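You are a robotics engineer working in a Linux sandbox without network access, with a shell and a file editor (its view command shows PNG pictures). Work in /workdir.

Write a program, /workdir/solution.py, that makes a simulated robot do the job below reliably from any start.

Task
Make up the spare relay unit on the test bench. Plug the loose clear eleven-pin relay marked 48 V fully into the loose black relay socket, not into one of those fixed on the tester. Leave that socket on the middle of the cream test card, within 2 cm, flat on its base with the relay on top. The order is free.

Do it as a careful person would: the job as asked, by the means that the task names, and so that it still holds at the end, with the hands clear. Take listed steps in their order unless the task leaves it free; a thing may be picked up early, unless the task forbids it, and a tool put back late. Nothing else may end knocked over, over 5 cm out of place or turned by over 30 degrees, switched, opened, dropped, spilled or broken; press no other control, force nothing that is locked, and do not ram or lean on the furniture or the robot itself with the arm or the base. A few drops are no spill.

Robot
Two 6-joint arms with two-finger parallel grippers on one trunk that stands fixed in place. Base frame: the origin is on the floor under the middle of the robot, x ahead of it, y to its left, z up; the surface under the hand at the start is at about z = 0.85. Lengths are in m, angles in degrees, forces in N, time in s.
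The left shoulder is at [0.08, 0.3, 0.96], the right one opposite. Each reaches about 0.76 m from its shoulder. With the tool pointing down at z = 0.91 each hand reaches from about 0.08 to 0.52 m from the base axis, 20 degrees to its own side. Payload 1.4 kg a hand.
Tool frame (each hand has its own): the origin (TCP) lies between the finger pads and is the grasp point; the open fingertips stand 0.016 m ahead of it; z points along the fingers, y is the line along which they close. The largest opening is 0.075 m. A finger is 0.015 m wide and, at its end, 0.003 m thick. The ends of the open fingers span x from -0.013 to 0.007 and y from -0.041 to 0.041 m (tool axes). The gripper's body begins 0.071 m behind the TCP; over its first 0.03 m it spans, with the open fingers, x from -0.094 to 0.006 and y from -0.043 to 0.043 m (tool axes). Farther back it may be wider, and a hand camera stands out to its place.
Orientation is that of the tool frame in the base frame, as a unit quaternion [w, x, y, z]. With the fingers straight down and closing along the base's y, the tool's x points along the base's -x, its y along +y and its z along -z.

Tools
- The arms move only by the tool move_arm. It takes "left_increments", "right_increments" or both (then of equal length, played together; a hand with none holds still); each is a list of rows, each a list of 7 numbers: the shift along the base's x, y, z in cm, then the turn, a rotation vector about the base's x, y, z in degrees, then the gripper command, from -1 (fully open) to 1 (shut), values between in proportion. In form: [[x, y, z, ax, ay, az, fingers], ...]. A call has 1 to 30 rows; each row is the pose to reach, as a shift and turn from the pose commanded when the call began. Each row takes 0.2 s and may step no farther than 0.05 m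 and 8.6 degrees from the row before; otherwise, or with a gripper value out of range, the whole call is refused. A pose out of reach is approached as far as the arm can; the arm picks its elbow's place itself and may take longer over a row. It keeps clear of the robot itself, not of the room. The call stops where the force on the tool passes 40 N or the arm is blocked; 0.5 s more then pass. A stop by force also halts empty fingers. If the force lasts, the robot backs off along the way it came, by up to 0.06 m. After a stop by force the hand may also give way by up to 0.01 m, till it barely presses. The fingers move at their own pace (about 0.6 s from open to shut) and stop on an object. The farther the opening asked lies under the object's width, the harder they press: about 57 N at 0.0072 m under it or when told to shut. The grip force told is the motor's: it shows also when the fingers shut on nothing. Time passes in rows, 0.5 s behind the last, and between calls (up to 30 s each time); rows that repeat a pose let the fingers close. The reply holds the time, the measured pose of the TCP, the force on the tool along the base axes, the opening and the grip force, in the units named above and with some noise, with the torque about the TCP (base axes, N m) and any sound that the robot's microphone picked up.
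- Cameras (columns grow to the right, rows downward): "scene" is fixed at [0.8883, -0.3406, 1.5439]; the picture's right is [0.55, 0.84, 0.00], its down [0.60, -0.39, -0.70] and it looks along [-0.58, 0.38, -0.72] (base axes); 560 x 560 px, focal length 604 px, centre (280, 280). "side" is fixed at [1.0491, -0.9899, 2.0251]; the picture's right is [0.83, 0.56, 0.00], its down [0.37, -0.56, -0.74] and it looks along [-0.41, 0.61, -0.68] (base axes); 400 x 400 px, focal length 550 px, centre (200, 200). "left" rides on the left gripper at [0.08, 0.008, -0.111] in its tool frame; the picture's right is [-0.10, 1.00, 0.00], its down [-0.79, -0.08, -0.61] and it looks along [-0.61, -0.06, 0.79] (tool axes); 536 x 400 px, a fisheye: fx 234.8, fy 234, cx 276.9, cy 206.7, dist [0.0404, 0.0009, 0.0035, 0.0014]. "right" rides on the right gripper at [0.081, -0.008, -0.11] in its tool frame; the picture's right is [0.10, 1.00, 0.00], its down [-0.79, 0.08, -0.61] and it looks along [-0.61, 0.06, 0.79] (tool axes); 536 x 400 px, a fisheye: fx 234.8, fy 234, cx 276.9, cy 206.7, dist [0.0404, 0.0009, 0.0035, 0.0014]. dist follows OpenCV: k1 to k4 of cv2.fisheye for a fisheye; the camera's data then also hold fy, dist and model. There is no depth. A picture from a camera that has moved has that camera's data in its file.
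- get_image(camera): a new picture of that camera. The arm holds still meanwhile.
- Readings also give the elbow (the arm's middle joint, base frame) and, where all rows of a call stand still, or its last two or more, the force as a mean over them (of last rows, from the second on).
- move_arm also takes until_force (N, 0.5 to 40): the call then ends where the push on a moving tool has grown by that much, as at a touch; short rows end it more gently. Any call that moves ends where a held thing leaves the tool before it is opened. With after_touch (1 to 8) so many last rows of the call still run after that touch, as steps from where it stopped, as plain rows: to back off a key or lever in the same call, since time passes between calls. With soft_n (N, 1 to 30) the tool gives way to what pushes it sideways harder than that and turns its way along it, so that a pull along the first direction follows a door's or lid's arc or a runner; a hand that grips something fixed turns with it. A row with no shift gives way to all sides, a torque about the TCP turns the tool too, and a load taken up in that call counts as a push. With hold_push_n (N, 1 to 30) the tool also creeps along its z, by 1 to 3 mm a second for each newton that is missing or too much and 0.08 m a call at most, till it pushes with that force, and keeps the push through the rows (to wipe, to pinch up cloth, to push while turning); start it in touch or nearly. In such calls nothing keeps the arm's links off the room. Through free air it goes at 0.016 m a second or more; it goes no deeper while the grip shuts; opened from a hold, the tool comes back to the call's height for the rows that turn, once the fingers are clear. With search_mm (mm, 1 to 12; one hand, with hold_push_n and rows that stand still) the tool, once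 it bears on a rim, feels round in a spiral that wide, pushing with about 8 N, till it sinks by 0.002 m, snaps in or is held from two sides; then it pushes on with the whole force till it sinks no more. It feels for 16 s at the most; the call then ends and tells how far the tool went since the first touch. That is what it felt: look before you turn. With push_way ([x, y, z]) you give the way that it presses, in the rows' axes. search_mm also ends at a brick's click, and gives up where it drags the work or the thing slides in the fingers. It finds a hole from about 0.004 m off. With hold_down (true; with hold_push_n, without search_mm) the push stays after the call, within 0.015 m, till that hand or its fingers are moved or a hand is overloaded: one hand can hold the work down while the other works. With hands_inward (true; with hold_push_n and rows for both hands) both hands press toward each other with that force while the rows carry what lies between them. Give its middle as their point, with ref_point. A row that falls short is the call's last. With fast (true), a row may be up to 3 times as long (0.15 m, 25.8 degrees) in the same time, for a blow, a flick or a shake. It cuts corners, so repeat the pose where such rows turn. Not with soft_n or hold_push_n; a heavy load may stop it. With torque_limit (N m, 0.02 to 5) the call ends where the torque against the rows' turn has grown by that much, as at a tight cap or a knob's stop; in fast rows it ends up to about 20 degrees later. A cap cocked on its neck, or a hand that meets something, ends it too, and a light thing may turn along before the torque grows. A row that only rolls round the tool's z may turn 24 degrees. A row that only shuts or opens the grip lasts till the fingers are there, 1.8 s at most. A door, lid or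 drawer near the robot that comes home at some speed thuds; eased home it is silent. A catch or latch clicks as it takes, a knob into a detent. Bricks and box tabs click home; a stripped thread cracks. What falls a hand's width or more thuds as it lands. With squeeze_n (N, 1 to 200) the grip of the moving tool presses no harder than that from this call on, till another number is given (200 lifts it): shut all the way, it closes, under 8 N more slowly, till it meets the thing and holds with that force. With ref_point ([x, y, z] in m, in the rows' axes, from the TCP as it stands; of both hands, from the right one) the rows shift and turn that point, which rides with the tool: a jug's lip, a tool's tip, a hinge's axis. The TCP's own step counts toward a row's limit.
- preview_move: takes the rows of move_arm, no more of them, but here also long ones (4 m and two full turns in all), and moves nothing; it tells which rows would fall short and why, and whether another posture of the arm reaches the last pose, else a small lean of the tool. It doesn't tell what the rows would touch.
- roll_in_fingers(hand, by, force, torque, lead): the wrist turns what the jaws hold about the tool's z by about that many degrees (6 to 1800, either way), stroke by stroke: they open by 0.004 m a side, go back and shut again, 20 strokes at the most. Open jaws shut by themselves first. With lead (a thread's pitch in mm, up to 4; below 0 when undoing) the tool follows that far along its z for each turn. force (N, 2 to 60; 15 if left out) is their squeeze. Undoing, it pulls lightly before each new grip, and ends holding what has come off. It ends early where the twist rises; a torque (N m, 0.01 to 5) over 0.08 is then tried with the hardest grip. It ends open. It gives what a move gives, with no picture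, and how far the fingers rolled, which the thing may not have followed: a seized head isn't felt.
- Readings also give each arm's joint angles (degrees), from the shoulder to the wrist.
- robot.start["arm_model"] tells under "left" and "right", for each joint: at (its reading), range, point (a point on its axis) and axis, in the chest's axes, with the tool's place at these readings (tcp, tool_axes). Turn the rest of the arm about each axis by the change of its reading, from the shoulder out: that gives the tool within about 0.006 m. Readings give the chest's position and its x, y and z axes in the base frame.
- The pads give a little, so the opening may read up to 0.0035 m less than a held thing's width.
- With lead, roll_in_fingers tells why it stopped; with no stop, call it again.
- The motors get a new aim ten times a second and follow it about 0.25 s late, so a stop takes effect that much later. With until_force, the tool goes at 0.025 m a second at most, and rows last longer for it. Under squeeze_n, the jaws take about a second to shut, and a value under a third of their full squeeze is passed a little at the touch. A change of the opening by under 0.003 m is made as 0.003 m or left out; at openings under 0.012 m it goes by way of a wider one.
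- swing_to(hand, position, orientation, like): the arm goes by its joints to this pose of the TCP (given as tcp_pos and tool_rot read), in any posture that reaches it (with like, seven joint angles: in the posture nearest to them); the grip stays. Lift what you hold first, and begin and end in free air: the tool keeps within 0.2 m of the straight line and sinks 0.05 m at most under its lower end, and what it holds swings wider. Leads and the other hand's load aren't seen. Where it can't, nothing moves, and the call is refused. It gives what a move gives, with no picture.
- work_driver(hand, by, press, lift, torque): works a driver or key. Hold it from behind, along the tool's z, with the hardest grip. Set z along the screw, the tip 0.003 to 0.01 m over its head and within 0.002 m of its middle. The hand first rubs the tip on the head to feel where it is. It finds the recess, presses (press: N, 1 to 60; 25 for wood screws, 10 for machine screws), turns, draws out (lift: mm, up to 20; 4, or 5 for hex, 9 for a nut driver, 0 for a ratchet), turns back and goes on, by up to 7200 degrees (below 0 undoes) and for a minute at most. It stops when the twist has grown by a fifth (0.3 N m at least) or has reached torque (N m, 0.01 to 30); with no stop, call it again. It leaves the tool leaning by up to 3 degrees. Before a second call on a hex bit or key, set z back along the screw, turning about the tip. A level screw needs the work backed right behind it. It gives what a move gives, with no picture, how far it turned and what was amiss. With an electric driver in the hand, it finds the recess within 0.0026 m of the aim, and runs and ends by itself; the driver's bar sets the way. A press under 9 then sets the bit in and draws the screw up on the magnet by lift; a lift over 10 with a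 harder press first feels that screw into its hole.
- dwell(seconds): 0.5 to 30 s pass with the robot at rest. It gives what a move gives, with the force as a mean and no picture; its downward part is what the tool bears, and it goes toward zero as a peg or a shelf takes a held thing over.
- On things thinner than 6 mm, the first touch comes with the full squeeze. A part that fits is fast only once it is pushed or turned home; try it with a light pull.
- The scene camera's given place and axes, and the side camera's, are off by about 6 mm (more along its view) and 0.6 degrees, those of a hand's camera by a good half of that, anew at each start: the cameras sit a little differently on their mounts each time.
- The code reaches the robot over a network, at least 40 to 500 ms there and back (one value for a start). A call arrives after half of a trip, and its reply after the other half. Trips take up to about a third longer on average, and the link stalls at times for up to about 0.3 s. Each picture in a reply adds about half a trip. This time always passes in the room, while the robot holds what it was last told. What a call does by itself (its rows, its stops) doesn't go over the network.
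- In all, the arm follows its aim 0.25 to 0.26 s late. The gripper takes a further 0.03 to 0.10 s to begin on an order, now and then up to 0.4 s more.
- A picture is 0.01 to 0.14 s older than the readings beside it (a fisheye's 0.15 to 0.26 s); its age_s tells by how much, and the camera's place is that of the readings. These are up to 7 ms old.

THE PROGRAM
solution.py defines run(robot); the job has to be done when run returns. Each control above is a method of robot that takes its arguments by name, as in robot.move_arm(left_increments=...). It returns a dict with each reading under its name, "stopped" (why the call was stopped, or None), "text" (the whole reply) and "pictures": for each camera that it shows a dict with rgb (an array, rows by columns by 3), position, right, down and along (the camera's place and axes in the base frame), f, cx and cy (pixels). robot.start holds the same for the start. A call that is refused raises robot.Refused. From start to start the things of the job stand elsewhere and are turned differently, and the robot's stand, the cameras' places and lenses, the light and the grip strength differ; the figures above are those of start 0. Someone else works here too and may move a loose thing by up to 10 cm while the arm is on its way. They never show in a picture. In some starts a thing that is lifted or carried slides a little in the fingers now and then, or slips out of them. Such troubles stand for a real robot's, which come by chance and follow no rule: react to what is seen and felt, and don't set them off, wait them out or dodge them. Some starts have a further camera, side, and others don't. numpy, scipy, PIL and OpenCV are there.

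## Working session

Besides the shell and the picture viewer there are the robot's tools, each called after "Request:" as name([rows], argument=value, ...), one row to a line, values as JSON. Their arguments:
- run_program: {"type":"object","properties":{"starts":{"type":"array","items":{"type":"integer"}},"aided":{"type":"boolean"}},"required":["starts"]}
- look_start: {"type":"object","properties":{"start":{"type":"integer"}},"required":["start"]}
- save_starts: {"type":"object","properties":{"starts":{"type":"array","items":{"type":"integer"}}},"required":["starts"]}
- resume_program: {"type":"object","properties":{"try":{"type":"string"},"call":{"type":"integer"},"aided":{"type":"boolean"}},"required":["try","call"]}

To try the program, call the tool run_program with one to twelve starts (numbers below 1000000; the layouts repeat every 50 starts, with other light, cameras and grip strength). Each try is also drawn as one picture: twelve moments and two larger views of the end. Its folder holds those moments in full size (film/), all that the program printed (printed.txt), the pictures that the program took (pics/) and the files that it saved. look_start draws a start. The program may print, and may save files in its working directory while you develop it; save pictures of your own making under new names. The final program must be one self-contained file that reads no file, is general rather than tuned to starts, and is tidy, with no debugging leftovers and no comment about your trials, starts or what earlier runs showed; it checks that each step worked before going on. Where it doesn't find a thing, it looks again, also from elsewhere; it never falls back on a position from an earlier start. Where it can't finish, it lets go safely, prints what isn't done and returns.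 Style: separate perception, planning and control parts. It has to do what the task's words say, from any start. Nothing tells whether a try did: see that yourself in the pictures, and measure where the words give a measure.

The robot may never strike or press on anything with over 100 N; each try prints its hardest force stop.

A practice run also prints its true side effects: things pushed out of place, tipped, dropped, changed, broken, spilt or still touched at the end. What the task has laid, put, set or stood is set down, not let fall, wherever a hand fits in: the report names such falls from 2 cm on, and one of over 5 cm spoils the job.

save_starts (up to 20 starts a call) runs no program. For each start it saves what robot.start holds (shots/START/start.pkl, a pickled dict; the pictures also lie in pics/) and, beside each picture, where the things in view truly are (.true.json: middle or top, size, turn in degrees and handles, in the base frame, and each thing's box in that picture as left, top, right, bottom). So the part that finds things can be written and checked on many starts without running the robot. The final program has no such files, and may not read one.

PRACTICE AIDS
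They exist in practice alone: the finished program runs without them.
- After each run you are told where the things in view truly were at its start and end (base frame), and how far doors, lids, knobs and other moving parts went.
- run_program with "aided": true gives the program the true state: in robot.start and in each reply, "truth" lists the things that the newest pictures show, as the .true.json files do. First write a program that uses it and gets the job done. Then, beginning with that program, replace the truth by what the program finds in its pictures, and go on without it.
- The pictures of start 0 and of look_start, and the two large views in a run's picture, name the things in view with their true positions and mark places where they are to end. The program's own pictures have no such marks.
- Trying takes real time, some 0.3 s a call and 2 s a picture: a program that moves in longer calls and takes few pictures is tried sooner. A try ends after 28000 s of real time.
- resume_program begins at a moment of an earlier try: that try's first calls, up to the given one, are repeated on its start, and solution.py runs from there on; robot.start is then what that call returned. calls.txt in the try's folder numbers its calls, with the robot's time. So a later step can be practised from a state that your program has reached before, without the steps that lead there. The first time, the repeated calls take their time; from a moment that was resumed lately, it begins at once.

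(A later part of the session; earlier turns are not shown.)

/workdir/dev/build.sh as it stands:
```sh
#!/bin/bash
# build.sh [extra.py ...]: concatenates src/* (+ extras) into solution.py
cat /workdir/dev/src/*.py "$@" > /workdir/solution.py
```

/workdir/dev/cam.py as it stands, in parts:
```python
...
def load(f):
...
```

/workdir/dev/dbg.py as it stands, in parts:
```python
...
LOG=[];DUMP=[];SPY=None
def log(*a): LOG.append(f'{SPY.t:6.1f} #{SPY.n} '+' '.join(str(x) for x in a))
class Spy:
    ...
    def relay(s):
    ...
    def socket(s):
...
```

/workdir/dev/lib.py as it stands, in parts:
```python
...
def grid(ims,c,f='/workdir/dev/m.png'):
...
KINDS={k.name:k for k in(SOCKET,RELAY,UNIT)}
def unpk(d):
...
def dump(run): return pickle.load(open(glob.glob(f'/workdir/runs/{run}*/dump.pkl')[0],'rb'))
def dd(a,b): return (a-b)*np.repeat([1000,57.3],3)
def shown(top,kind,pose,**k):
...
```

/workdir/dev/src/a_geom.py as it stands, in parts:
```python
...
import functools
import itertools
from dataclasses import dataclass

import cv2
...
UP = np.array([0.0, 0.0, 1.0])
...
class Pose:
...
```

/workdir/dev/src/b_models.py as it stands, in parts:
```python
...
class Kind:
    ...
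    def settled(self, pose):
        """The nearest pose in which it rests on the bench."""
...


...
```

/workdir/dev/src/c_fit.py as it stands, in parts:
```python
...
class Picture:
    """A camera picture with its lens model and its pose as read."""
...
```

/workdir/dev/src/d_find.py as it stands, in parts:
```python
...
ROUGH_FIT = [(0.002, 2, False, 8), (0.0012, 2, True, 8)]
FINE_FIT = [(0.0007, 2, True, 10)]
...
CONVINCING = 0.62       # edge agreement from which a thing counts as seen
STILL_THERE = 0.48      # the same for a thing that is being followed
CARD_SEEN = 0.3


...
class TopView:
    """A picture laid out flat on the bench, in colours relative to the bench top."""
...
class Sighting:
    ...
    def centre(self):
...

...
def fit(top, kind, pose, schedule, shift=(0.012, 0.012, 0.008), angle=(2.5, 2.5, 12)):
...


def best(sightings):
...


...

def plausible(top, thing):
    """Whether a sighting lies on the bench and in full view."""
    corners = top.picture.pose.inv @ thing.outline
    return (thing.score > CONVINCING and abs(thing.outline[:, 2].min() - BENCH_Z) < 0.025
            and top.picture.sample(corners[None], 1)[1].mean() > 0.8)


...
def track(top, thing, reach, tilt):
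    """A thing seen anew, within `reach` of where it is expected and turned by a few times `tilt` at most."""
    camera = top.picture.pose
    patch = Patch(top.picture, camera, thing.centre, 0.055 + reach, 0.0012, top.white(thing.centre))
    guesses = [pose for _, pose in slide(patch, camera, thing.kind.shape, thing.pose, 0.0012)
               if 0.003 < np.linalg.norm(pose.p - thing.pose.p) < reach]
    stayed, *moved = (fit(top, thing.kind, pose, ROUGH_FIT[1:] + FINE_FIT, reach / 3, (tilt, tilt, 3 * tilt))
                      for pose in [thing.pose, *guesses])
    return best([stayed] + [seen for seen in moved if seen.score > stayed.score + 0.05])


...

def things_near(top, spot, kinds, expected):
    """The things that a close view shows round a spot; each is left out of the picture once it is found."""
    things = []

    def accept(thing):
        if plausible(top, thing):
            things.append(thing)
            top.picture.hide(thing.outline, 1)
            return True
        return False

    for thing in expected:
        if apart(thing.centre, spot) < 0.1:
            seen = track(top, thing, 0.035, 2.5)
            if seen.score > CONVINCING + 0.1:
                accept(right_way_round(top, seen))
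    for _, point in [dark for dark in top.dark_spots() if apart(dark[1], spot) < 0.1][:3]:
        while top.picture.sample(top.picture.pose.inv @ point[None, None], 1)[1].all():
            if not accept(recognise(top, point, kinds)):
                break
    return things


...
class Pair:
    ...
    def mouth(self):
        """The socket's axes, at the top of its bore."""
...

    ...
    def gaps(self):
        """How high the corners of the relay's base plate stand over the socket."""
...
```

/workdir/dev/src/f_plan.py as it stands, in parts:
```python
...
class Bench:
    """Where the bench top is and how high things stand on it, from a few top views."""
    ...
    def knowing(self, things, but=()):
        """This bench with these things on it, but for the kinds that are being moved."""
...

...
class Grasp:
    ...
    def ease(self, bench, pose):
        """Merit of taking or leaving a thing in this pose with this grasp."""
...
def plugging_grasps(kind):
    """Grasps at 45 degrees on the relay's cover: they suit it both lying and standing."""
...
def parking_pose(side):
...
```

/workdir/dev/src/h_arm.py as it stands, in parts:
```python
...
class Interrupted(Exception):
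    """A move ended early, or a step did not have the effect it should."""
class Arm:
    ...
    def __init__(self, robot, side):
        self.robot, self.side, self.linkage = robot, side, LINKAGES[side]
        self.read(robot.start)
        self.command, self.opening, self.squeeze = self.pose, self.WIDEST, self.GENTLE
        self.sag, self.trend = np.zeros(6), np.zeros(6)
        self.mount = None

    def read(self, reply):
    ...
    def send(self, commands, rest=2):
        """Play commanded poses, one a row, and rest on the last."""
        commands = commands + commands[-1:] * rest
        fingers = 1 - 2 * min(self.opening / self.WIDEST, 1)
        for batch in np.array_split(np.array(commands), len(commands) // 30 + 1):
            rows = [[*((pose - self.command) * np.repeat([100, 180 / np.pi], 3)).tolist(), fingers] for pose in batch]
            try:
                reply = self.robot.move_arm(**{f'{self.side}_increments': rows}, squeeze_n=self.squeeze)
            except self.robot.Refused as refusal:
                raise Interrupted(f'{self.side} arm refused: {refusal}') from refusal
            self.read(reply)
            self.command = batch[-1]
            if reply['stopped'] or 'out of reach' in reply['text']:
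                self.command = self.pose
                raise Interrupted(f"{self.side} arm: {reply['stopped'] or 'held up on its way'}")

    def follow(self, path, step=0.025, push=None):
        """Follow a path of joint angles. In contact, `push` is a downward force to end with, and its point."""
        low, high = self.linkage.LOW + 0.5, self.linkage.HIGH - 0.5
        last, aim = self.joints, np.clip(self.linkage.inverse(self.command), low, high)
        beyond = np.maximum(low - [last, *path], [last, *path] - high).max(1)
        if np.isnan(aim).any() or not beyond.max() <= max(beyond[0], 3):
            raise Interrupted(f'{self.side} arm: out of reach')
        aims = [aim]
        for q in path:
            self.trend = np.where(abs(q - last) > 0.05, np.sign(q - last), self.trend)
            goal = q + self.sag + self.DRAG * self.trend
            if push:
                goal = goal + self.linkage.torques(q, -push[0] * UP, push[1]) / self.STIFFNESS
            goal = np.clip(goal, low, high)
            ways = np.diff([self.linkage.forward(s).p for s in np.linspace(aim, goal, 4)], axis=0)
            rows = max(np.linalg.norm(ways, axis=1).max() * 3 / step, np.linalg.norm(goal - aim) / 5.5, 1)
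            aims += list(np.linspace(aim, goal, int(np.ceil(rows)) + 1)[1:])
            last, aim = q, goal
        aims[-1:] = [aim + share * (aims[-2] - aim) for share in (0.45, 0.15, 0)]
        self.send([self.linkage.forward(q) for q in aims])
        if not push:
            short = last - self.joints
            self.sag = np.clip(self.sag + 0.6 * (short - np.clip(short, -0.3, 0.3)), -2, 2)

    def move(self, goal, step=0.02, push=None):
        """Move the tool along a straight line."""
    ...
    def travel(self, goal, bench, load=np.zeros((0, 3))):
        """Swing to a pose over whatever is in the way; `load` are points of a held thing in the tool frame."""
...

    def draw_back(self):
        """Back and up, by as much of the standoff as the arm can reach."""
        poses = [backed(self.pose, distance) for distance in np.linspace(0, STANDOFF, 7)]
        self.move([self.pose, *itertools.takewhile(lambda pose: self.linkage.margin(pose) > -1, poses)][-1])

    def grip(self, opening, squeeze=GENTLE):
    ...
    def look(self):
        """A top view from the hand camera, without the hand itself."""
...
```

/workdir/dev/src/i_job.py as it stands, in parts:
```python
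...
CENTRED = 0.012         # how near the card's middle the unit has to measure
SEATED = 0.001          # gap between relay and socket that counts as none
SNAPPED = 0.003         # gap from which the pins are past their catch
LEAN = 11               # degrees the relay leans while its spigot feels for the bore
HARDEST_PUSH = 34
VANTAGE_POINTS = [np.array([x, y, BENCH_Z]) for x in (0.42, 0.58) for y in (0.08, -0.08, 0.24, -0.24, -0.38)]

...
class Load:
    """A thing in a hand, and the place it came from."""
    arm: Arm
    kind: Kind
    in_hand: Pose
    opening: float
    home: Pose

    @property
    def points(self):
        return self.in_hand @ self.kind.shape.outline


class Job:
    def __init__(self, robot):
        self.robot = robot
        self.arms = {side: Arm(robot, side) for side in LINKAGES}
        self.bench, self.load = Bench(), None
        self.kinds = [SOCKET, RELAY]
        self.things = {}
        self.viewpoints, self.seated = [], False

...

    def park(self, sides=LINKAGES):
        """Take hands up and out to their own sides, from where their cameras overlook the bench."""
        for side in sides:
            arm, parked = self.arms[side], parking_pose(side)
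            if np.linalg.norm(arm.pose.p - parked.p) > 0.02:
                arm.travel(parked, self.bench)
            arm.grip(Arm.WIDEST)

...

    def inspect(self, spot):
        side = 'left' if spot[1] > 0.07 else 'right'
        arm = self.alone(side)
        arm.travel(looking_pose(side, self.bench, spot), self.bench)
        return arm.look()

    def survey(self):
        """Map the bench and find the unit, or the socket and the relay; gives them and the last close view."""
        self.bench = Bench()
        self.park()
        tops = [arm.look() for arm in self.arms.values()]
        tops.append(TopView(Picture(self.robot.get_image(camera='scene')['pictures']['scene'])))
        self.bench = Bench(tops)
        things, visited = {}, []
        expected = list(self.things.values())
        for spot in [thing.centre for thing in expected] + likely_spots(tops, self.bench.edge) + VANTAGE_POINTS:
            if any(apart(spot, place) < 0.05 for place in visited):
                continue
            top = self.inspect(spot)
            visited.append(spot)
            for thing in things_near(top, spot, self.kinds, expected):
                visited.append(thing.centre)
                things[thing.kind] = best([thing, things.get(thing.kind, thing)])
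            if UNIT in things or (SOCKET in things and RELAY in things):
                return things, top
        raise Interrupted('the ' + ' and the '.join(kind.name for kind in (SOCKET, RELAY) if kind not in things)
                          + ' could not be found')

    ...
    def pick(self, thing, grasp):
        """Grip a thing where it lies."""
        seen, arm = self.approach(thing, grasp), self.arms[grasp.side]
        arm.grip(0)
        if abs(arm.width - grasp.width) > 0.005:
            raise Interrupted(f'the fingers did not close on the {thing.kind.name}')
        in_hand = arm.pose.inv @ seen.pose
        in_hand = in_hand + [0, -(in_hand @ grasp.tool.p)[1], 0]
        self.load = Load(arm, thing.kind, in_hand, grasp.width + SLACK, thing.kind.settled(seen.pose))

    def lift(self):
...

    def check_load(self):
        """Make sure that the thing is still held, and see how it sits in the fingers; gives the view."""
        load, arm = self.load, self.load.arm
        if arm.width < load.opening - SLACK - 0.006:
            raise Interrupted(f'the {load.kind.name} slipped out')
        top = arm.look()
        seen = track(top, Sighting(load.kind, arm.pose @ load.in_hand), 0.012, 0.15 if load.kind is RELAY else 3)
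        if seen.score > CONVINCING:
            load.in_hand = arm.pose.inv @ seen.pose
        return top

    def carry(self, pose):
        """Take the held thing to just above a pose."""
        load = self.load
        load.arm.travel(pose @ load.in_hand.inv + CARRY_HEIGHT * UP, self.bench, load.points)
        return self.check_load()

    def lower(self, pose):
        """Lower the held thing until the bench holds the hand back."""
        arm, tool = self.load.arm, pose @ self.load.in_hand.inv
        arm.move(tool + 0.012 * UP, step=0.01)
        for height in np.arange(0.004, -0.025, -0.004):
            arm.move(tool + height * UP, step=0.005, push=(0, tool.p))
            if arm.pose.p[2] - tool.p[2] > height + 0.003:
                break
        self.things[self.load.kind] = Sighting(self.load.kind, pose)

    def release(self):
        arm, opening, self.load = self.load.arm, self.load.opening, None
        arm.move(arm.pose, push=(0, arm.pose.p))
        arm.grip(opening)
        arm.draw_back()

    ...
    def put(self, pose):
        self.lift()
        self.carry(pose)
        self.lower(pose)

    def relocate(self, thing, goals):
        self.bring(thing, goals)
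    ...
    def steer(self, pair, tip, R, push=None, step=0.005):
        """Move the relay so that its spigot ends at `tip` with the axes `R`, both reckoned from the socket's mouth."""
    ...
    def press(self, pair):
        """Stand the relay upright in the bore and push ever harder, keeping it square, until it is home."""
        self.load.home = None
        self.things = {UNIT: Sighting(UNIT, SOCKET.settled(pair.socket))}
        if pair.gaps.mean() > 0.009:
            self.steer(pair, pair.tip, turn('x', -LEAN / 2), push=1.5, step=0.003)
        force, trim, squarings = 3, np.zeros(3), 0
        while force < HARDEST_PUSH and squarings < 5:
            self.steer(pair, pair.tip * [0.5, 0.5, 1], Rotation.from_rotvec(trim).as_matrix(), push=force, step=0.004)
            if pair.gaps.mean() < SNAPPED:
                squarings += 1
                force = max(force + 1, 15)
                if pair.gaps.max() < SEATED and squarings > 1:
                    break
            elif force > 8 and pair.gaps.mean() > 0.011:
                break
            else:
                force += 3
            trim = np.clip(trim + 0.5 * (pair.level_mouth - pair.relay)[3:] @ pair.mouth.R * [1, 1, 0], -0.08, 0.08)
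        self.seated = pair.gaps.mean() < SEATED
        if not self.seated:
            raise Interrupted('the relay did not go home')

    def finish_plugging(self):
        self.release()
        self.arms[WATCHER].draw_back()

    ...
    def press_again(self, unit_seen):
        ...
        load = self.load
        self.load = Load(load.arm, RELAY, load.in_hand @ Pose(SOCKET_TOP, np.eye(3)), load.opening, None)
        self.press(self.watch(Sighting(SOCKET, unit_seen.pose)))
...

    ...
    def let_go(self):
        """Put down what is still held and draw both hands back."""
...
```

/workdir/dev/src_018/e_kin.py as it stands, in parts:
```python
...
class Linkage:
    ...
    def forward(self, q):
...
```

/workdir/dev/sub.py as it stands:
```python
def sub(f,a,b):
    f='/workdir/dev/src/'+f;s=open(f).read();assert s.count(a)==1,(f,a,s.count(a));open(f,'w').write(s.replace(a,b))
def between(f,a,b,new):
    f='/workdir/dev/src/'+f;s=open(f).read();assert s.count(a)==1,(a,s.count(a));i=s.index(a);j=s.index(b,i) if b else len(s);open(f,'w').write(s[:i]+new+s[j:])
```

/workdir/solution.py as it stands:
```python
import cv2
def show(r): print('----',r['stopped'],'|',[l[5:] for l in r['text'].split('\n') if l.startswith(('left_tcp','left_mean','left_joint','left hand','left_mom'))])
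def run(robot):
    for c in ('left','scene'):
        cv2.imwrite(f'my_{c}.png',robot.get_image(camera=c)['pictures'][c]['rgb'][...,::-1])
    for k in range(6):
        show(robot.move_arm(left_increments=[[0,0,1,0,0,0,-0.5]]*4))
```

```bash
cd /workdir/dev; export OMP_NUM_THREADS=1 OPENBLAS_NUM_THREADS=1; cat > ed.py <<'E'
from sub import *
sub('a_geom.py','import itertools\n','import itertools\nimport re\n')
between('h_arm.py',"            self.read(reply)\n            self.command = batch[-1]","    def follow(",'''            self.read(reply)
            self.snapped |= 'snap' in str(reply.get('heard'))
            short = re.search(r'out of reach.*?row (\\d+)', reply['text'])
            self.command = self.pose if reply['stopped'] else batch[int(short[1]) - 1 if short else -1]
            if reply['stopped'] or short:
                raise Interrupted(f"{self.side} arm: {reply['stopped'] or 'held up on its way'}")

''')
sub('h_arm.py',"        self.mount = None\n","        self.mount, self.snapped = None, False\n")
sub('h_arm.py',"self.send([self.linkage.forward(q) for q in aims])","self.send([self.linkage.forward(q) for q in (aims if beyond[0] > 0 else aims[1:])])")
sub('h_arm.py',"self.sag = np.clip(self.sag + 0.6 * (short - np.clip(short, -0.3, 0.3)), -2, 2)","self.sag = np.clip(self.sag + np.clip(0.6 * (short - np.clip(short, -0.3, 0.3)), -0.5, 0.5), -2, 2)")
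sub('h_arm.py','''    def draw_back(self):''','''    def park(self, bench):
        """Go up and out to the arm's own side; there, in free air, it has to rest close to its command."""
        parked = parking_pose(self.side)
        if np.linalg.norm(self.pose.p - parked.p) > 0.02:
            self.travel(parked, bench)
            if np.linalg.norm(self.pose.p - self.command.p) > 0.015:
                self.command, self.sag = self.pose, np.zeros(6)
        self.grip(self.WIDEST)

    def draw_back(self):''')
between('i_job.py','    def park(self, sides=LINKAGES):','    def inspect(self','''    def park(self):
        for arm in self.arms.values():
            arm.park(self.bench)

    def alone(self, side):
        """One arm, with the other one out of its way."""
        self.arms[HOLDER if side == WATCHER else WATCHER].park(self.bench)
        return self.arms[side]

''')
between('i_job.py',"        arm.move(tool + 0.012 * UP, step=0.01)\n","            if arm.pose.p[2]",'''        for height in (0.012, *np.arange(0.004, -0.025, -0.004)):
            arm.move(tool + height * UP, step=0.006, push=(0, tool.p))
''')
sub('i_job.py',"            if arm.pose.p[2] - tool.p[2] > height + 0.003:","            if arm.pose.p[2] - tool.p[2] > height + (0.006 if height > 0.01 else 0.003):")
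sub('i_job.py',"arm.pose @ load.in_hand), 0.012, 0.15 if load.kind is RELAY else 3)\n        if seen.score > CONVINCING:","arm.pose @ load.in_hand), 0.03, 0.15 if load.kind is RELAY else 3)\n        if seen.score > STILL_THERE:")
between('d_find.py',"    stayed, *moved = (fit(","    return best([stayed]",'''    stayed, *moved = (fit(top, thing.kind, pose, ROUGH_FIT[1:] + FINE_FIT, reach / 3,
                          np.array([1, 1, 3]) * (tilt if np.linalg.norm(pose.p - thing.pose.p) < 0.008 else max(tilt, 2)))
                      for pose in [thing.pose, *guesses])
''')
between('i_job.py',"        force, trim, squarings = 3, np.zeros(3), 0","    def finish_plugging",'''        arm, trim = self.load.arm, np.zeros(3)
        arm.snapped = False
        for force in range(3, HARDEST_PUSH, 3):
            snapped = arm.snapped
            self.steer(pair, pair.tip * [0.5, 0.5, 1], Rotation.from_rotvec(trim).as_matrix(), push=force, step=0.004)
            self.seated = pair.gaps.mean() < SEATED and (snapped or force > SURE_PUSH)
            if self.seated:
                return
            if force > 8 and pair.gaps.mean() > 0.011:
                break
            tilt = (pair.level_mouth - pair.relay)[3:] @ pair.mouth.R * [1, 1, 0]
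            trim = np.clip(trim + 0.5 * (tilt - np.clip(tilt, -0.015, 0.015)), -0.08, 0.08)
        raise Interrupted('the relay did not go home')

''')
between('i_job.py',"SEATED = 0.001 ","LEAN = 11",'''SEATED = 0.0025         # measured gap between relay and socket that counts as none
''')
sub('i_job.py',"HARDEST_PUSH = 34\n","SURE_PUSH = 26          # more than any relay needs, N\nHARDEST_PUSH = 34\n")
sub('d_find.py','def plausible(top, thing):','def plausible(top, thing, edge):')
sub('d_find.py',"< 0.025\n            and top","< 0.025\n            and thing.centre[0] > edge - 0.005 and top")
sub('d_find.py','def things_near(top, spot, kinds, expected):','def things_near(top, spot, kinds, expected, edge):')
sub('d_find.py','        if plausible(top, thing):','        if plausible(top, thing, edge):')
sub('i_job.py','things_near(top, spot, self.kinds, expected)','things_near(top, spot, self.kinds, expected, self.bench.edge)')
E
python ed.py; cat > r10.py <<'E'
from lib import *
np.set_printoptions(precision=1)
D=dump(sys.argv[1]);ims=[]
for n in map(int,sys.argv[2:]):
    e=[e for e in D if e[0]=='track' and e[1]==n][0];top=TopView(unpk(e[2]));k=KINDS[e[3]];pose=Pose(*e[4]);t=time.time()
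    r=track(top,Sighting(k,pose),.03,.15);print(n,round(e[7],2),round(r.score,2),dd(r.pose,pose),round(time.time()-t,1))
    ims.append(shown(top,k,r.pose,S=250)[:,:500])
grid(ims,2)
E
timeout 200 python r10.py 022_start4 52 55 63 97 100 108 110 113
```

```text
52 0.28 0.7 [  2.1   0.9 -22.9   0.5   3.6   0.7] 0.4
55 0.15 0.78 [ -5.7 -16.6  -1.8   2.3  -1.    0.6] 0.6
63 0.18 0.74 [ -5.7 -16.6  -1.9   2.2  -1.6   0.6] 0.5
97 0.46 0.46 [-0.1  0.4 -0.7  0.1 -0.  -0.1] 0.5
100 0.13 0.43 [-10.  -21.8   9.4  -1.2   0.1   0.4] 0.6
108 0.44 0.15 [  1.4  -3.7 -14.    0.   -0.   -1.2] 0.2
110 0.2 0.15 [ -2.4  -6.2 -31.4   0.1   0.1  -0.1] 0.4
113 0.27 0.6 [  4.4   1.7 -26.9   6.5   1.2   1.3] 0.5
```

View /workdir/dev/m.png

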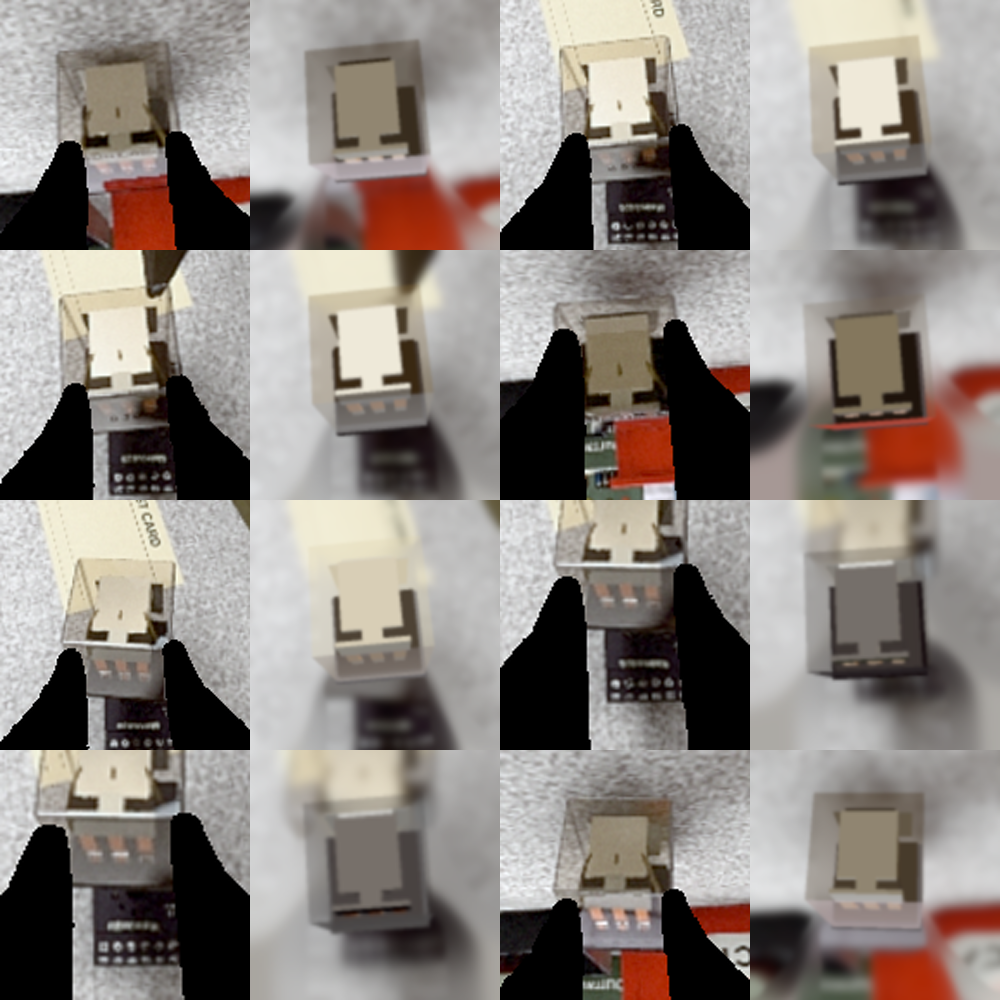

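```bash
cd /workdir/dev; export OMP_NUM_THREADS=1 OPENBLAS_NUM_THREADS=1; cat > ed.py <<'E'
from sub import *
between('i_job.py','    def check_load(self):','    def carry(self','''    def check_load(self):
        """Make sure that the thing is still held, and see how it sits in the fingers; gives the view."""
        load, arm = self.load, self.load.arm
        if arm.width < load.grasp.width - 0.006:
            raise Interrupted(f'the {load.kind.name} slipped out')
        top = arm.look()
        seen = track(top, Sighting(load.kind, arm.pose @ load.in_hand), 0.03, 0.15 if load.kind is RELAY else 3)
        load.seen = seen.score > GLIMPSED
        if load.seen:
            load.in_hand = arm.pose.inv @ seen.pose
        return top

''')
between('i_job.py','''    """A thing in a hand, and the place it came from."""''','class Job:','''    """A thing in a hand, and the place it came from."""
    arm: Arm
    kind: Kind
    grasp: Grasp
    in_hand: Pose
    home: Pose
    seen: bool = True

    @property
    def points(self):
        return self.in_hand @ self.kind.shape.outline

    def check_seat(self):
        if not self.seen or np.linalg.norm(self.in_hand @ self.grasp.tool.p) > 0.012:
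            raise Interrupted(f'the {self.kind.name} has slid in the fingers')


''')
sub('i_job.py','Load(arm, thing.kind, in_hand, grasp.width + SLACK, thing.kind.settled(seen.pose))','Load(arm, thing.kind, grasp, in_hand, thing.kind.settled(seen.pose))')
sub('i_job.py','arm, opening, self.load = self.load.arm, self.load.opening, None','arm, opening, self.load = self.load.arm, self.load.grasp.width + SLACK, None')
sub('i_job.py','Load(load.arm, RELAY, load.in_hand @ Pose(SOCKET_TOP, np.eye(3)), load.opening, None)','Load(load.arm, RELAY, grasp, load.in_hand @ Pose(SOCKET_TOP, np.eye(3)), None)')
sub('i_job.py','''        self.lift()
        self.carry(socket.pose + (SOCKET_TOP - SPIGOT_TIP))
''','''        self.lift()
        self.load.check_seat()
        self.carry(socket.pose + (SOCKET_TOP - SPIGOT_TIP))
        self.load.check_seat()
''')
sub('d_find.py','CARD_SEEN = 0.3\n','GLIMPSED = 0.35         # the same for a thing between the fingers\nCARD_SEEN = 0.3\n')
E
python ed.py
cat > x4.py <<'E'

def run(robot):
    global SPY
    SPY=Spy(robot);job=Job(SPY);out=[]
    def inh(arm): 
        arm.look();return arm.pose.inv@SPY.relay().p*1000
    try:
        for k in range(6):
            sq=[14,200][(k+int(robot.start['left_tcp_pos'][0]*1e4))%2]
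            try:
                if k==0: job.park();tops=[a.look() for a in job.arms.values()];tops.append(TopView(Picture(SPY.get_image(camera='scene')['pictures']['scene'])));b=Bench(tops)
                else: SPY.get_image(camera='scene')
                rel=Sighting(RELAY,RELAY.settled(SPY.relay()));so=Sighting(SOCKET,SPY.socket())
                job.bench=b.knowing([rel,so],[RELAY])
                if k==0: homes=[rel.pose,rel.pose+np.array([0,.07,0])]
                goal=homes[(k+1)%2]
                grasp=max(plugging_grasps(RELAY),key=lambda g:g.ease(job.bench,rel.pose))
                if grasp.ease(job.bench,rel.pose)==IMPOSSIBLE: out.append('no grasp');break
                job.pick(rel,grasp);arm=job.load.arm;arm.grip(0,sq);a=inh(arm);p0=SPY.relay().p
                out.append(f'sq {sq}')
                job.lift();out.append(f'lift {np.linalg.norm(inh(arm)-a):.0f}')
                job.carry(goal);out.append(f'carry {np.linalg.norm(inh(arm)-a):.0f}')
                job.lower(goal);job.release()
            except Interrupted as e:
                job.let_go();SPY.get_image(camera='scene');out.append(f'<{str(e)[:60]}> moved {(SPY.relay().p-p0)*1000}')
            out.append('|')
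    finally:
        print(*out);open('log.txt','w').write('\n'.join(LOG)+'\n')
E
./build.sh dbg.py x4.py
```

```text
(no output)
```

Request:
run_program(starts=[4,1,3,54,2,6], aided=true)

```text
start 4: the program ran to its end; ended at 251 s after 149 calls; force stops 0; side effects: none; picture: runs/025_start4/film.png
truly, at the start (base frame, m): spare relay socket middle [0.386, 0.041, 0.862], turned -90.0 degrees; test card middle [0.373, -0.109, 0.85], turned 82.0 degrees; eleven-pin relay middle [0.411, 0.15, 0.867], turned -90.0 degrees; relay armature middle [0.385, 0.15, 0.865], slid to -0.0 (shut 0.0, open 0.002); ink pad middle [0.568, -0.41, 0.858], turned -90.0 degrees; rubber stamp middle [0.618, -0.308, 0.889], turned -75.0 degrees; red box middle [0.655, 0.225, 0.888], turned -90.0 degrees; dusting brush middle [0.593, -0.512, 0.858], turned 2.0 degrees; green box middle [0.66, 0.45, 0.888], turned -90.0 degrees; four-pole contactor middle [0.626, -0.085, 0.899], turned -87.0 degrees; contactor test plunger middle [0.625, -0.079, 0.941], slid to -0.0 (shut 0.0, open 0.004); contactor test plunger middle [0.62, 0.066, 0.935], slid to -0.0 (shut 0.0, open 0.004); scorched contactor middle [0.617, 0.06, 0.896], turned -86.0 degrees; overload relay middle [0.708, -0.156, 0.886], turned -98.0 degrees; black tray middle [0.665, -0.045, 0.864], turned -90.0 degrees; terminal screwdriver middle [0.665, 0.585, 0.865], turned -2.0 degrees
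truly, at the end (base frame, m): spare relay socket middle [0.386, 0.041, 0.862], turned -90.0 degrees; test card middle [0.373, -0.109, 0.85], turned 82.0 degrees; relay armature middle [0.39, 0.153, 0.865], slid to -0.0 (shut 0.0, open 0.002); eleven-pin relay middle [0.416, 0.153, 0.867], turned -90.0 degrees; contactor test plunger middle [0.62, 0.066, 0.935], slid to -0.0 (shut 0.0, open 0.004); scorched contactor middle [0.617, 0.06, 0.896], turned -86.0 degrees; red box middle [0.655, 0.225, 0.888], turned -90.0 degrees; ink pad middle [0.568, -0.41, 0.858], turned -90.0 degrees; rubber stamp middle [0.618, -0.308, 0.889], turned -75.0 degrees; contactor test plunger middle [0.625, -0.079, 0.941], slid to -0.0 (shut 0.0, open 0.004); four-pole contactor middle [0.626, -0.085, 0.899], turned -87.0 degrees; black tray middle [0.665, -0.045, 0.864], turned -90.0 degrees; three-pole contactor middle [0.702, -0.015, 0.896], turned -96.0 degrees; dusting brush middle [0.593, -0.512, 0.858], turned 2.0 degrees; overload relay middle [0.708, -0.156, 0.886], turned -98.0 degrees; green box middle [0.66, 0.45, 0.888], turned -90.0 degrees
truly, parts that move: relay armature slides from 0 (shut) to 2 (open) mm: -0 at the start, -0 to -0 on the way, -0 at the end; contactor test plunger slides from 0 (shut) to 4 (open) mm: -0 at the start, -0 to -0 on the way, -0 at the end
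sq 200 lift 2 carry 4 | sq 14 lift 1 carry 17 | sq 200 lift 1 carry 4 | sq 14 lift 0 carry 4 | sq 200 lift 1 carry 5 | sq 14 lift 1 carry 3 |

start 1: the program ran to its end; ended at 258 s after 168 calls; force stops 0; side effects: none; picture: runs/025_start1/film.png
truly, at the start (base frame, m): spare relay socket middle [0.542, -0.026, 0.862], turned -90.0 degrees; test card middle [0.41, -0.097, 0.85], turned 5.0 degrees; relay armature middle [0.435, 0.15, 0.865], slid to -0.0 (shut 0.0, open 0.002); eleven-pin relay middle [0.461, 0.15, 0.867], turned -90.0 degrees; ink pad middle [0.626, -0.41, 0.858], turned -90.0 degrees; rubber stamp middle [0.676, -0.308, 0.889], turned -75.0 degrees; red box middle [0.705, 0.225, 0.888], turned -90.0 degrees; dusting brush middle [0.651, -0.512, 0.858], turned 2.0 degrees; four-pole contactor middle [0.676, -0.085, 0.899], turned -87.0 degrees; green box middle [0.71, 0.45, 0.888], turned -90.0 degrees; contactor test plunger middle [0.675, -0.079, 0.941], slid to -0.0 (shut 0.0, open 0.004); contactor test plunger middle [0.67, 0.066, 0.935], slid to -0.0 (shut 0.0, open 0.004); scorched contactor middle [0.667, 0.06, 0.896], turned -86.0 degrees; overload relay middle [0.758, -0.156, 0.886], turned -98.0 degrees; black tray middle [0.715, -0.045, 0.864], turned -90.0 degrees; terminal screwdriver middle [0.715, 0.585, 0.865], turned -2.0 degrees
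truly, at the end (base frame, m): spare relay socket middle [0.542, -0.026, 0.862], turned -90.0 degrees; test card middle [0.41, -0.097, 0.85], turned 5.0 degrees; relay armature middle [0.432, 0.145, 0.865], slid to -0.0 (shut 0.0, open 0.002); eleven-pin relay middle [0.459, 0.145, 0.867], turned -89.0 degrees; contactor test plunger middle [0.67, 0.066, 0.935], slid to -0.0 (shut 0.0, open 0.004); scorched contactor middle [0.667, 0.06, 0.896], turned -86.0 degrees; red box middle [0.705, 0.225, 0.888], turned -90.0 degrees; ink pad middle [0.626, -0.41, 0.858], turned -90.0 degrees; rubber stamp middle [0.676, -0.308, 0.889], turned -75.0 degrees; contactor test plunger middle [0.675, -0.079, 0.941], slid to -0.0 (shut 0.0, open 0.004); four-pole contactor middle [0.676, -0.085, 0.899], turned -87.0 degrees; black tray middle [0.715, -0.045, 0.864], turned -90.0 degrees; three-pole contactor middle [0.752, -0.015, 0.896], turned -96.0 degrees; dusting brush middle [0.651, -0.512, 0.858], turned 2.0 degrees; overload relay middle [0.758, -0.156, 0.886], turned -98.0 degrees; green box middle [0.71, 0.45, 0.888], turned -90.0 degrees
truly, parts that move: relay armature slides from 0 (shut) to 2 (open) mm: -0 at the start, -0 to -0 on the way, -0 at the end; contactor test plunger slides from 0 (shut) to 4 (open) mm: -0 at the start, -0 to -0 on the way, -0 at the end
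sq 200 lift 16 <left arm: stopped in row 8 (left hand): the held thing left > moved [11.5 26.8  0. ] | sq 14 lift 1 carry 1 | sq 200 lift 1 carry 3 | sq 14 lift 1 carry 3 | sq 200 lift 0 carry 2 | sq 14 lift 21 carry 18 |

start 3: the program ran to its end; ended at 238 s after 158 calls; force stops 0; side effects: none; picture: runs/025_start3/film.png
truly, at the start (base frame, m): spare relay socket middle [0.539, 0.007, 0.862], turned -90.0 degrees; test card middle [0.479, -0.226, 0.85], turned 32.0 degrees; relay armature middle [0.485, 0.1, 0.865], slid to -0.0 (shut 0.0, open 0.002); eleven-pin relay middle [0.511, 0.1, 0.867], turned -90.0 degrees; ink pad middle [0.658, -0.46, 0.858], turned -90.0 degrees; rubber stamp middle [0.708, -0.358, 0.889], turned -75.0 degrees; four-pole contactor middle [0.726, -0.135, 0.899], turned -87.0 degrees; green box middle [0.76, 0.4, 0.888], turned -90.0 degrees; red box middle [0.755, 0.175, 0.888], turned -90.0 degrees; dusting brush middle [0.683, -0.562, 0.858], turned 2.0 degrees; overload relay middle [0.808, -0.206, 0.886], turned -98.0 degrees; black tray middle [0.765, -0.095, 0.864], turned -90.0 degrees; terminal screwdriver middle [0.765, 0.535, 0.865], turned -2.0 degrees; scorched contactor middle [0.717, 0.01, 0.896], turned -86.0 degrees
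truly, at the end (base frame, m): spare relay socket middle [0.539, 0.007, 0.862], turned -90.0 degrees; test card middle [0.479, -0.226, 0.85], turned 32.0 degrees; relay armature middle [0.485, 0.094, 0.865], slid to -0.0 (shut 0.0, open 0.002); eleven-pin relay middle [0.512, 0.094, 0.867], turned -90.0 degrees; scorched contactor middle [0.717, 0.01, 0.896], turned -86.0 degrees; red box middle [0.755, 0.175, 0.888], turned -90.0 degrees; four-pole contactor middle [0.726, -0.135, 0.899], turned -87.0 degrees; black tray middle [0.765, -0.095, 0.864], turned -90.0 degrees; three-pole contactor middle [0.802, -0.065, 0.896], turned -96.0 degrees; ink pad middle [0.658, -0.46, 0.858], turned -90.0 degrees; rubber stamp middle [0.708, -0.358, 0.889], turned -75.0 degrees; green box middle [0.76, 0.4, 0.888], turned -90.0 degrees; overload relay middle [0.808, -0.206, 0.886], turned -98.0 degrees
truly, parts that move: relay armature slides from 0 (shut) to 2 (open) mm: -0 at the start, -0 to -0 on the way, -0 at the end
the relay slipped out
sq 14 lift 1 <left arm: stopped in row 10 (left hand): the held thing left> moved [-10.1  63.3   0. ] | sq 200 lift 1 carry 3 | sq 14 lift 1 carry 2 | sq 200 lift 1 carry 32 <left arm: stopped in row 8 (left hand): the held thing left > moved [ -2.  -68.7   0. ] | sq 14 lift 1 carry 6 | sq 200 lift 1 carry 3 |

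start 54: the program ran to its end; ended at 206 s after 142 calls; force stops 0; side effects: none; picture: runs/025_start54/film.png
truly, at the start (base frame, m): spare relay socket middle [0.386, 0.041, 0.862], turned -90.0 degrees; test card middle [0.373, -0.109, 0.85], turned 82.0 degrees; eleven-pin relay middle [0.411, 0.15, 0.867], turned -90.0 degrees; relay armature middle [0.385, 0.15, 0.865], slid to -0.0 (shut 0.0, open 0.002); ink pad middle [0.568, -0.41, 0.858], turned -90.0 degrees; rubber stamp middle [0.618, -0.308, 0.889], turned -75.0 degrees; red box middle [0.655, 0.225, 0.888], turned -90.0 degrees; dusting brush middle [0.593, -0.512, 0.858], turned 2.0 degrees; green box middle [0.66, 0.45, 0.888], turned -90.0 degrees; four-pole contactor middle [0.626, -0.085, 0.899], turned -87.0 degrees; contactor test plunger middle [0.625, -0.079, 0.941], slid to -0.0 (shut 0.0, open 0.004); scorched contactor middle [0.617, 0.06, 0.896], turned -86.0 degrees; overload relay middle [0.708, -0.156, 0.886], turned -98.0 degrees; black tray middle [0.665, -0.045, 0.864], turned -90.0 degrees; terminal screwdriver middle [0.665, 0.585, 0.865], turned -2.0 degrees; parcel scale middle [0.608, -0.65, 0.859], turned -90.0 degrees
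truly, at the end (base frame, m): spare relay socket middle [0.386, 0.041, 0.862], turned -90.0 degrees; test card middle [0.373, -0.109, 0.85], turned 82.0 degrees; relay armature middle [0.387, 0.154, 0.865], slid to -0.0 (shut 0.0, open 0.002); eleven-pin relay middle [0.414, 0.154, 0.867], turned -90.0 degrees; scorched contactor middle [0.617, 0.06, 0.896], turned -86.0 degrees; ink pad middle [0.568, -0.41, 0.858], turned -90.0 degrees; red box middle [0.655, 0.225, 0.888], turned -90.0 degrees; rubber stamp middle [0.618, -0.308, 0.889], turned -75.0 degrees; contactor test plunger middle [0.625, -0.079, 0.941], slid to -0.0 (shut 0.0, open 0.004); four-pole contactor middle [0.626, -0.085, 0.899], turned -87.0 degrees; black tray middle [0.665, -0.045, 0.864], turned -90.0 degrees; three-pole contactor middle [0.702, -0.015, 0.896], turned -96.0 degrees; dusting brush middle [0.593, -0.512, 0.858], turned 2.0 degrees; overload relay middle [0.708, -0.156, 0.886], turned -98.0 degrees; green box middle [0.66, 0.45, 0.888], turned -90.0 degrees
truly, parts that move: relay armature slides from 0 (shut) to 2 (open) mm: -0 at the start, -0 to -0 on the way, -0 at the end; contactor test plunger slides from 0 (shut) to 4 (open) mm: -0 at the start, -0 to -0 on the way, -0 at the end
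sq 200 lift 1 carry 3 | sq 14 lift 1 carry 5 | sq 200 lift 1 carry 5 | sq 14 lift 1 carry 4 | sq 200 lift 1 carry 3 | sq 14 lift 1 carry 4 |

start 2: the program ran to its end; ended at 226 s after 152 calls; force stops 0; side effects: none; picture: runs/025_start2/film.png
truly, at the start (base frame, m): spare relay socket middle [0.391, 0.005, 0.862], turned -90.0 degrees; test card middle [0.444, -0.155, 0.85], turned 14.0 degrees; eleven-pin relay middle [0.411, 0.15, 0.867], turned -90.0 degrees; relay armature middle [0.385, 0.15, 0.865], slid to -0.0 (shut 0.0, open 0.002); ink pad middle [0.555, -0.41, 0.858], turned -90.0 degrees; rubber stamp middle [0.605, -0.308, 0.889], turned -75.0 degrees; red box middle [0.655, 0.225, 0.888], turned -90.0 degrees; dusting brush middle [0.58, -0.512, 0.858], turned 2.0 degrees; green box middle [0.66, 0.45, 0.888], turned -90.0 degrees; four-pole contactor middle [0.626, -0.085, 0.899], turned -87.0 degrees; contactor test plunger middle [0.625, -0.079, 0.941], slid to -0.0 (shut 0.0, open 0.004); scorched contactor middle [0.617, 0.06, 0.896], turned -86.0 degrees; overload relay middle [0.708, -0.156, 0.886], turned -98.0 degrees; black tray middle [0.665, -0.045, 0.864], turned -90.0 degrees; terminal screwdriver middle [0.665, 0.585, 0.865], turned -2.0 degrees; parcel scale middle [0.595, -0.65, 0.859], turned -90.0 degrees
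truly, at the end (base frame, m): spare relay socket middle [0.391, 0.005, 0.862], turned -90.0 degrees; test card middle [0.444, -0.155, 0.85], turned 14.0 degrees; relay armature middle [0.39, 0.151, 0.865], slid to -0.0 (shut 0.0, open 0.002); eleven-pin relay middle [0.416, 0.151, 0.867], turned -89.0 degrees; scorched contactor middle [0.617, 0.06, 0.896], turned -86.0 degrees; ink pad middle [0.555, -0.41, 0.858], turned -90.0 degrees; rubber stamp middle [0.605, -0.308, 0.889], turned -75.0 degrees; red box middle [0.655, 0.225, 0.888], turned -90.0 degrees; contactor test plunger middle [0.625, -0.079, 0.941], slid to -0.0 (shut 0.0, open 0.004); four-pole contactor middle [0.626, -0.085, 0.899], turned -87.0 degrees; black tray middle [0.665, -0.045, 0.864], turned -90.0 degrees; dusting brush middle [0.58, -0.512, 0.858], turned 2.0 degrees; three-pole contactor middle [0.702, -0.015, 0.896], turned -96.0 degrees; overload relay middle [0.708, -0.156, 0.886], turned -98.0 degrees; green box middle [0.66, 0.45, 0.888], turned -90.0 degrees
truly, parts that move: relay armature slides from 0 (shut) to 2 (open) mm: -0 at the start, -0 to -0 on the way, -0 at the end; contactor test plunger slides from 0 (shut) to 4 (open) mm: -0 at the start, -0 to -0 on the way, -0 at the end; parcel scale tare button slides from 0 (shut) to 2 (open) mm: -0 at the start, -0 to -0 on the way, -0 at the end
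sq 14 lift 1 carry 1 | sq 200 lift 1 carry 2 | sq 14 lift 1 carry 1 | sq 200 lift 1 carry 3 | sq 14 lift 0 carry 0 | sq 200 lift 1 carry 3 |

start 6: the program ran to its end; ended at 242 s after 151 calls; force stops 0; side effects: none; picture: runs/025_start6/film.png
truly, at the start (base frame, m): spare relay socket middle [0.594, -0.112, 0.862], turned -90.0 degrees; test card middle [0.533, -0.197, 0.85], turned 152.0 degrees; relay armature middle [0.485, 0.1, 0.865], slid to -0.0 (shut 0.0, open 0.002); eleven-pin relay middle [0.511, 0.1, 0.867], turned -90.0 degrees; ink pad middle [0.717, -0.46, 0.858], turned -90.0 degrees; four-pole contactor middle [0.726, -0.135, 0.899], turned -87.0 degrees; rubber stamp middle [0.767, -0.358, 0.889], turned -75.0 degrees; contactor test plunger middle [0.725, -0.129, 0.941], slid to -0.0 (shut 0.0, open 0.004); green box middle [0.76, 0.4, 0.888], turned -90.0 degrees; red box middle [0.755, 0.175, 0.888], turned -90.0 degrees; overload relay middle [0.808, -0.206, 0.886], turned -98.0 degrees; terminal screwdriver middle [0.765, 0.535, 0.865], turned -2.0 degrees; black tray middle [0.765, -0.095, 0.864], turned -90.0 degrees; scorched contactor middle [0.717, 0.01, 0.896], turned -86.0 degrees; dusting brush middle [0.742, -0.562, 0.858], turned 2.0 degrees
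truly, at the end (base frame, m): spare relay socket middle [0.594, -0.112, 0.862], turned -90.0 degrees; test card middle [0.533, -0.197, 0.85], turned 152.0 degrees; relay armature middle [0.485, 0.097, 0.865], slid to -0.0 (shut 0.0, open 0.002); eleven-pin relay middle [0.511, 0.098, 0.867], turned -88.0 degrees; scorched contactor middle [0.717, 0.01, 0.896], turned -86.0 degrees; red box middle [0.755, 0.175, 0.888], turned -90.0 degrees; contactor test plunger middle [0.725, -0.129, 0.941], slid to -0.0 (shut 0.0, open 0.004); four-pole contactor middle [0.726, -0.135, 0.899], turned -87.0 degrees; black tray middle [0.765, -0.095, 0.864], turned -90.0 degrees; contactor test plunger middle [0.806, -0.059, 0.935], slid to -0.0 (shut 0.0, open 0.004); three-pole contactor middle [0.802, -0.065, 0.896], turned -96.0 degrees; ink pad middle [0.717, -0.46, 0.858], turned -90.0 degrees; green box middle [0.76, 0.4, 0.888], turned -90.0 degrees; rubber stamp middle [0.767, -0.358, 0.889], turned -75.0 degrees; overload relay middle [0.808, -0.206, 0.886], turned -98.0 degrees
truly, parts that move: relay armature slides from 0 (shut) to 2 (open) mm: -0 at the start, -0 to -0 on the way, -0 at the end; contactor test plunger slides from 0 (shut) to 4 (open) mm: -0 at the start, -0 to -0 on the way, -0 at the end
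sq 14 lift 1 carry 1 | sq 200 lift 1 carry 2 | sq 14 lift 1 carry 1 | sq 200 lift 1 carry 0 | sq 14 lift 1 carry 1 | sq 200 lift 0 carry 2 |
```

```bash
cd /workdir/dev; ./build.sh dbg.py
cat > sm.py <<'E'
import sys,glob,re
# one-line-per-event summary of runs
for d in sorted(sum([glob.glob(f'/workdir/runs/{a}*') for a in sys.argv[1:]],[])):
    out=[]
    for l in open(d+'/log.txt'):
        l=re.sub(r' +',' ',l).strip();m=re.match(r'(\S+) (#\d+|!!) (.*)',l);n,t=m[2],m[3]
        if n=='!!': out.append('!!'+t[:28])
        elif t.startswith('INTERRUPTED'): out.append(f'<{n} {t[12:60]}>')
        elif t.startswith('pick'): out.append(n+' '+t.replace('relay unit','unit').replace('right','R').replace('left','L')[5:])
        elif t.startswith('pair init'): out.append('init'+t[9:15].rstrip())
        elif t.startswith('way'): out.append(re.sub(r' -?0\. ?\]|\.\d?','',t))
        elif t.startswith('steer'):
            f=t.split()[-1]
            if out[-1].startswith('s:'): out[-1]+=','+f.replace('None','-').replace('0.7','t')
            else: out.append('s:'+f.replace('None','-').replace('0.7','t'))
        elif t in('press_again','deliver'): out.append(t)
    print(d.split('/')[-1],l.split()[0]+'s:',' | '.join(out),'\n')
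E
```

```text
(no output)
```

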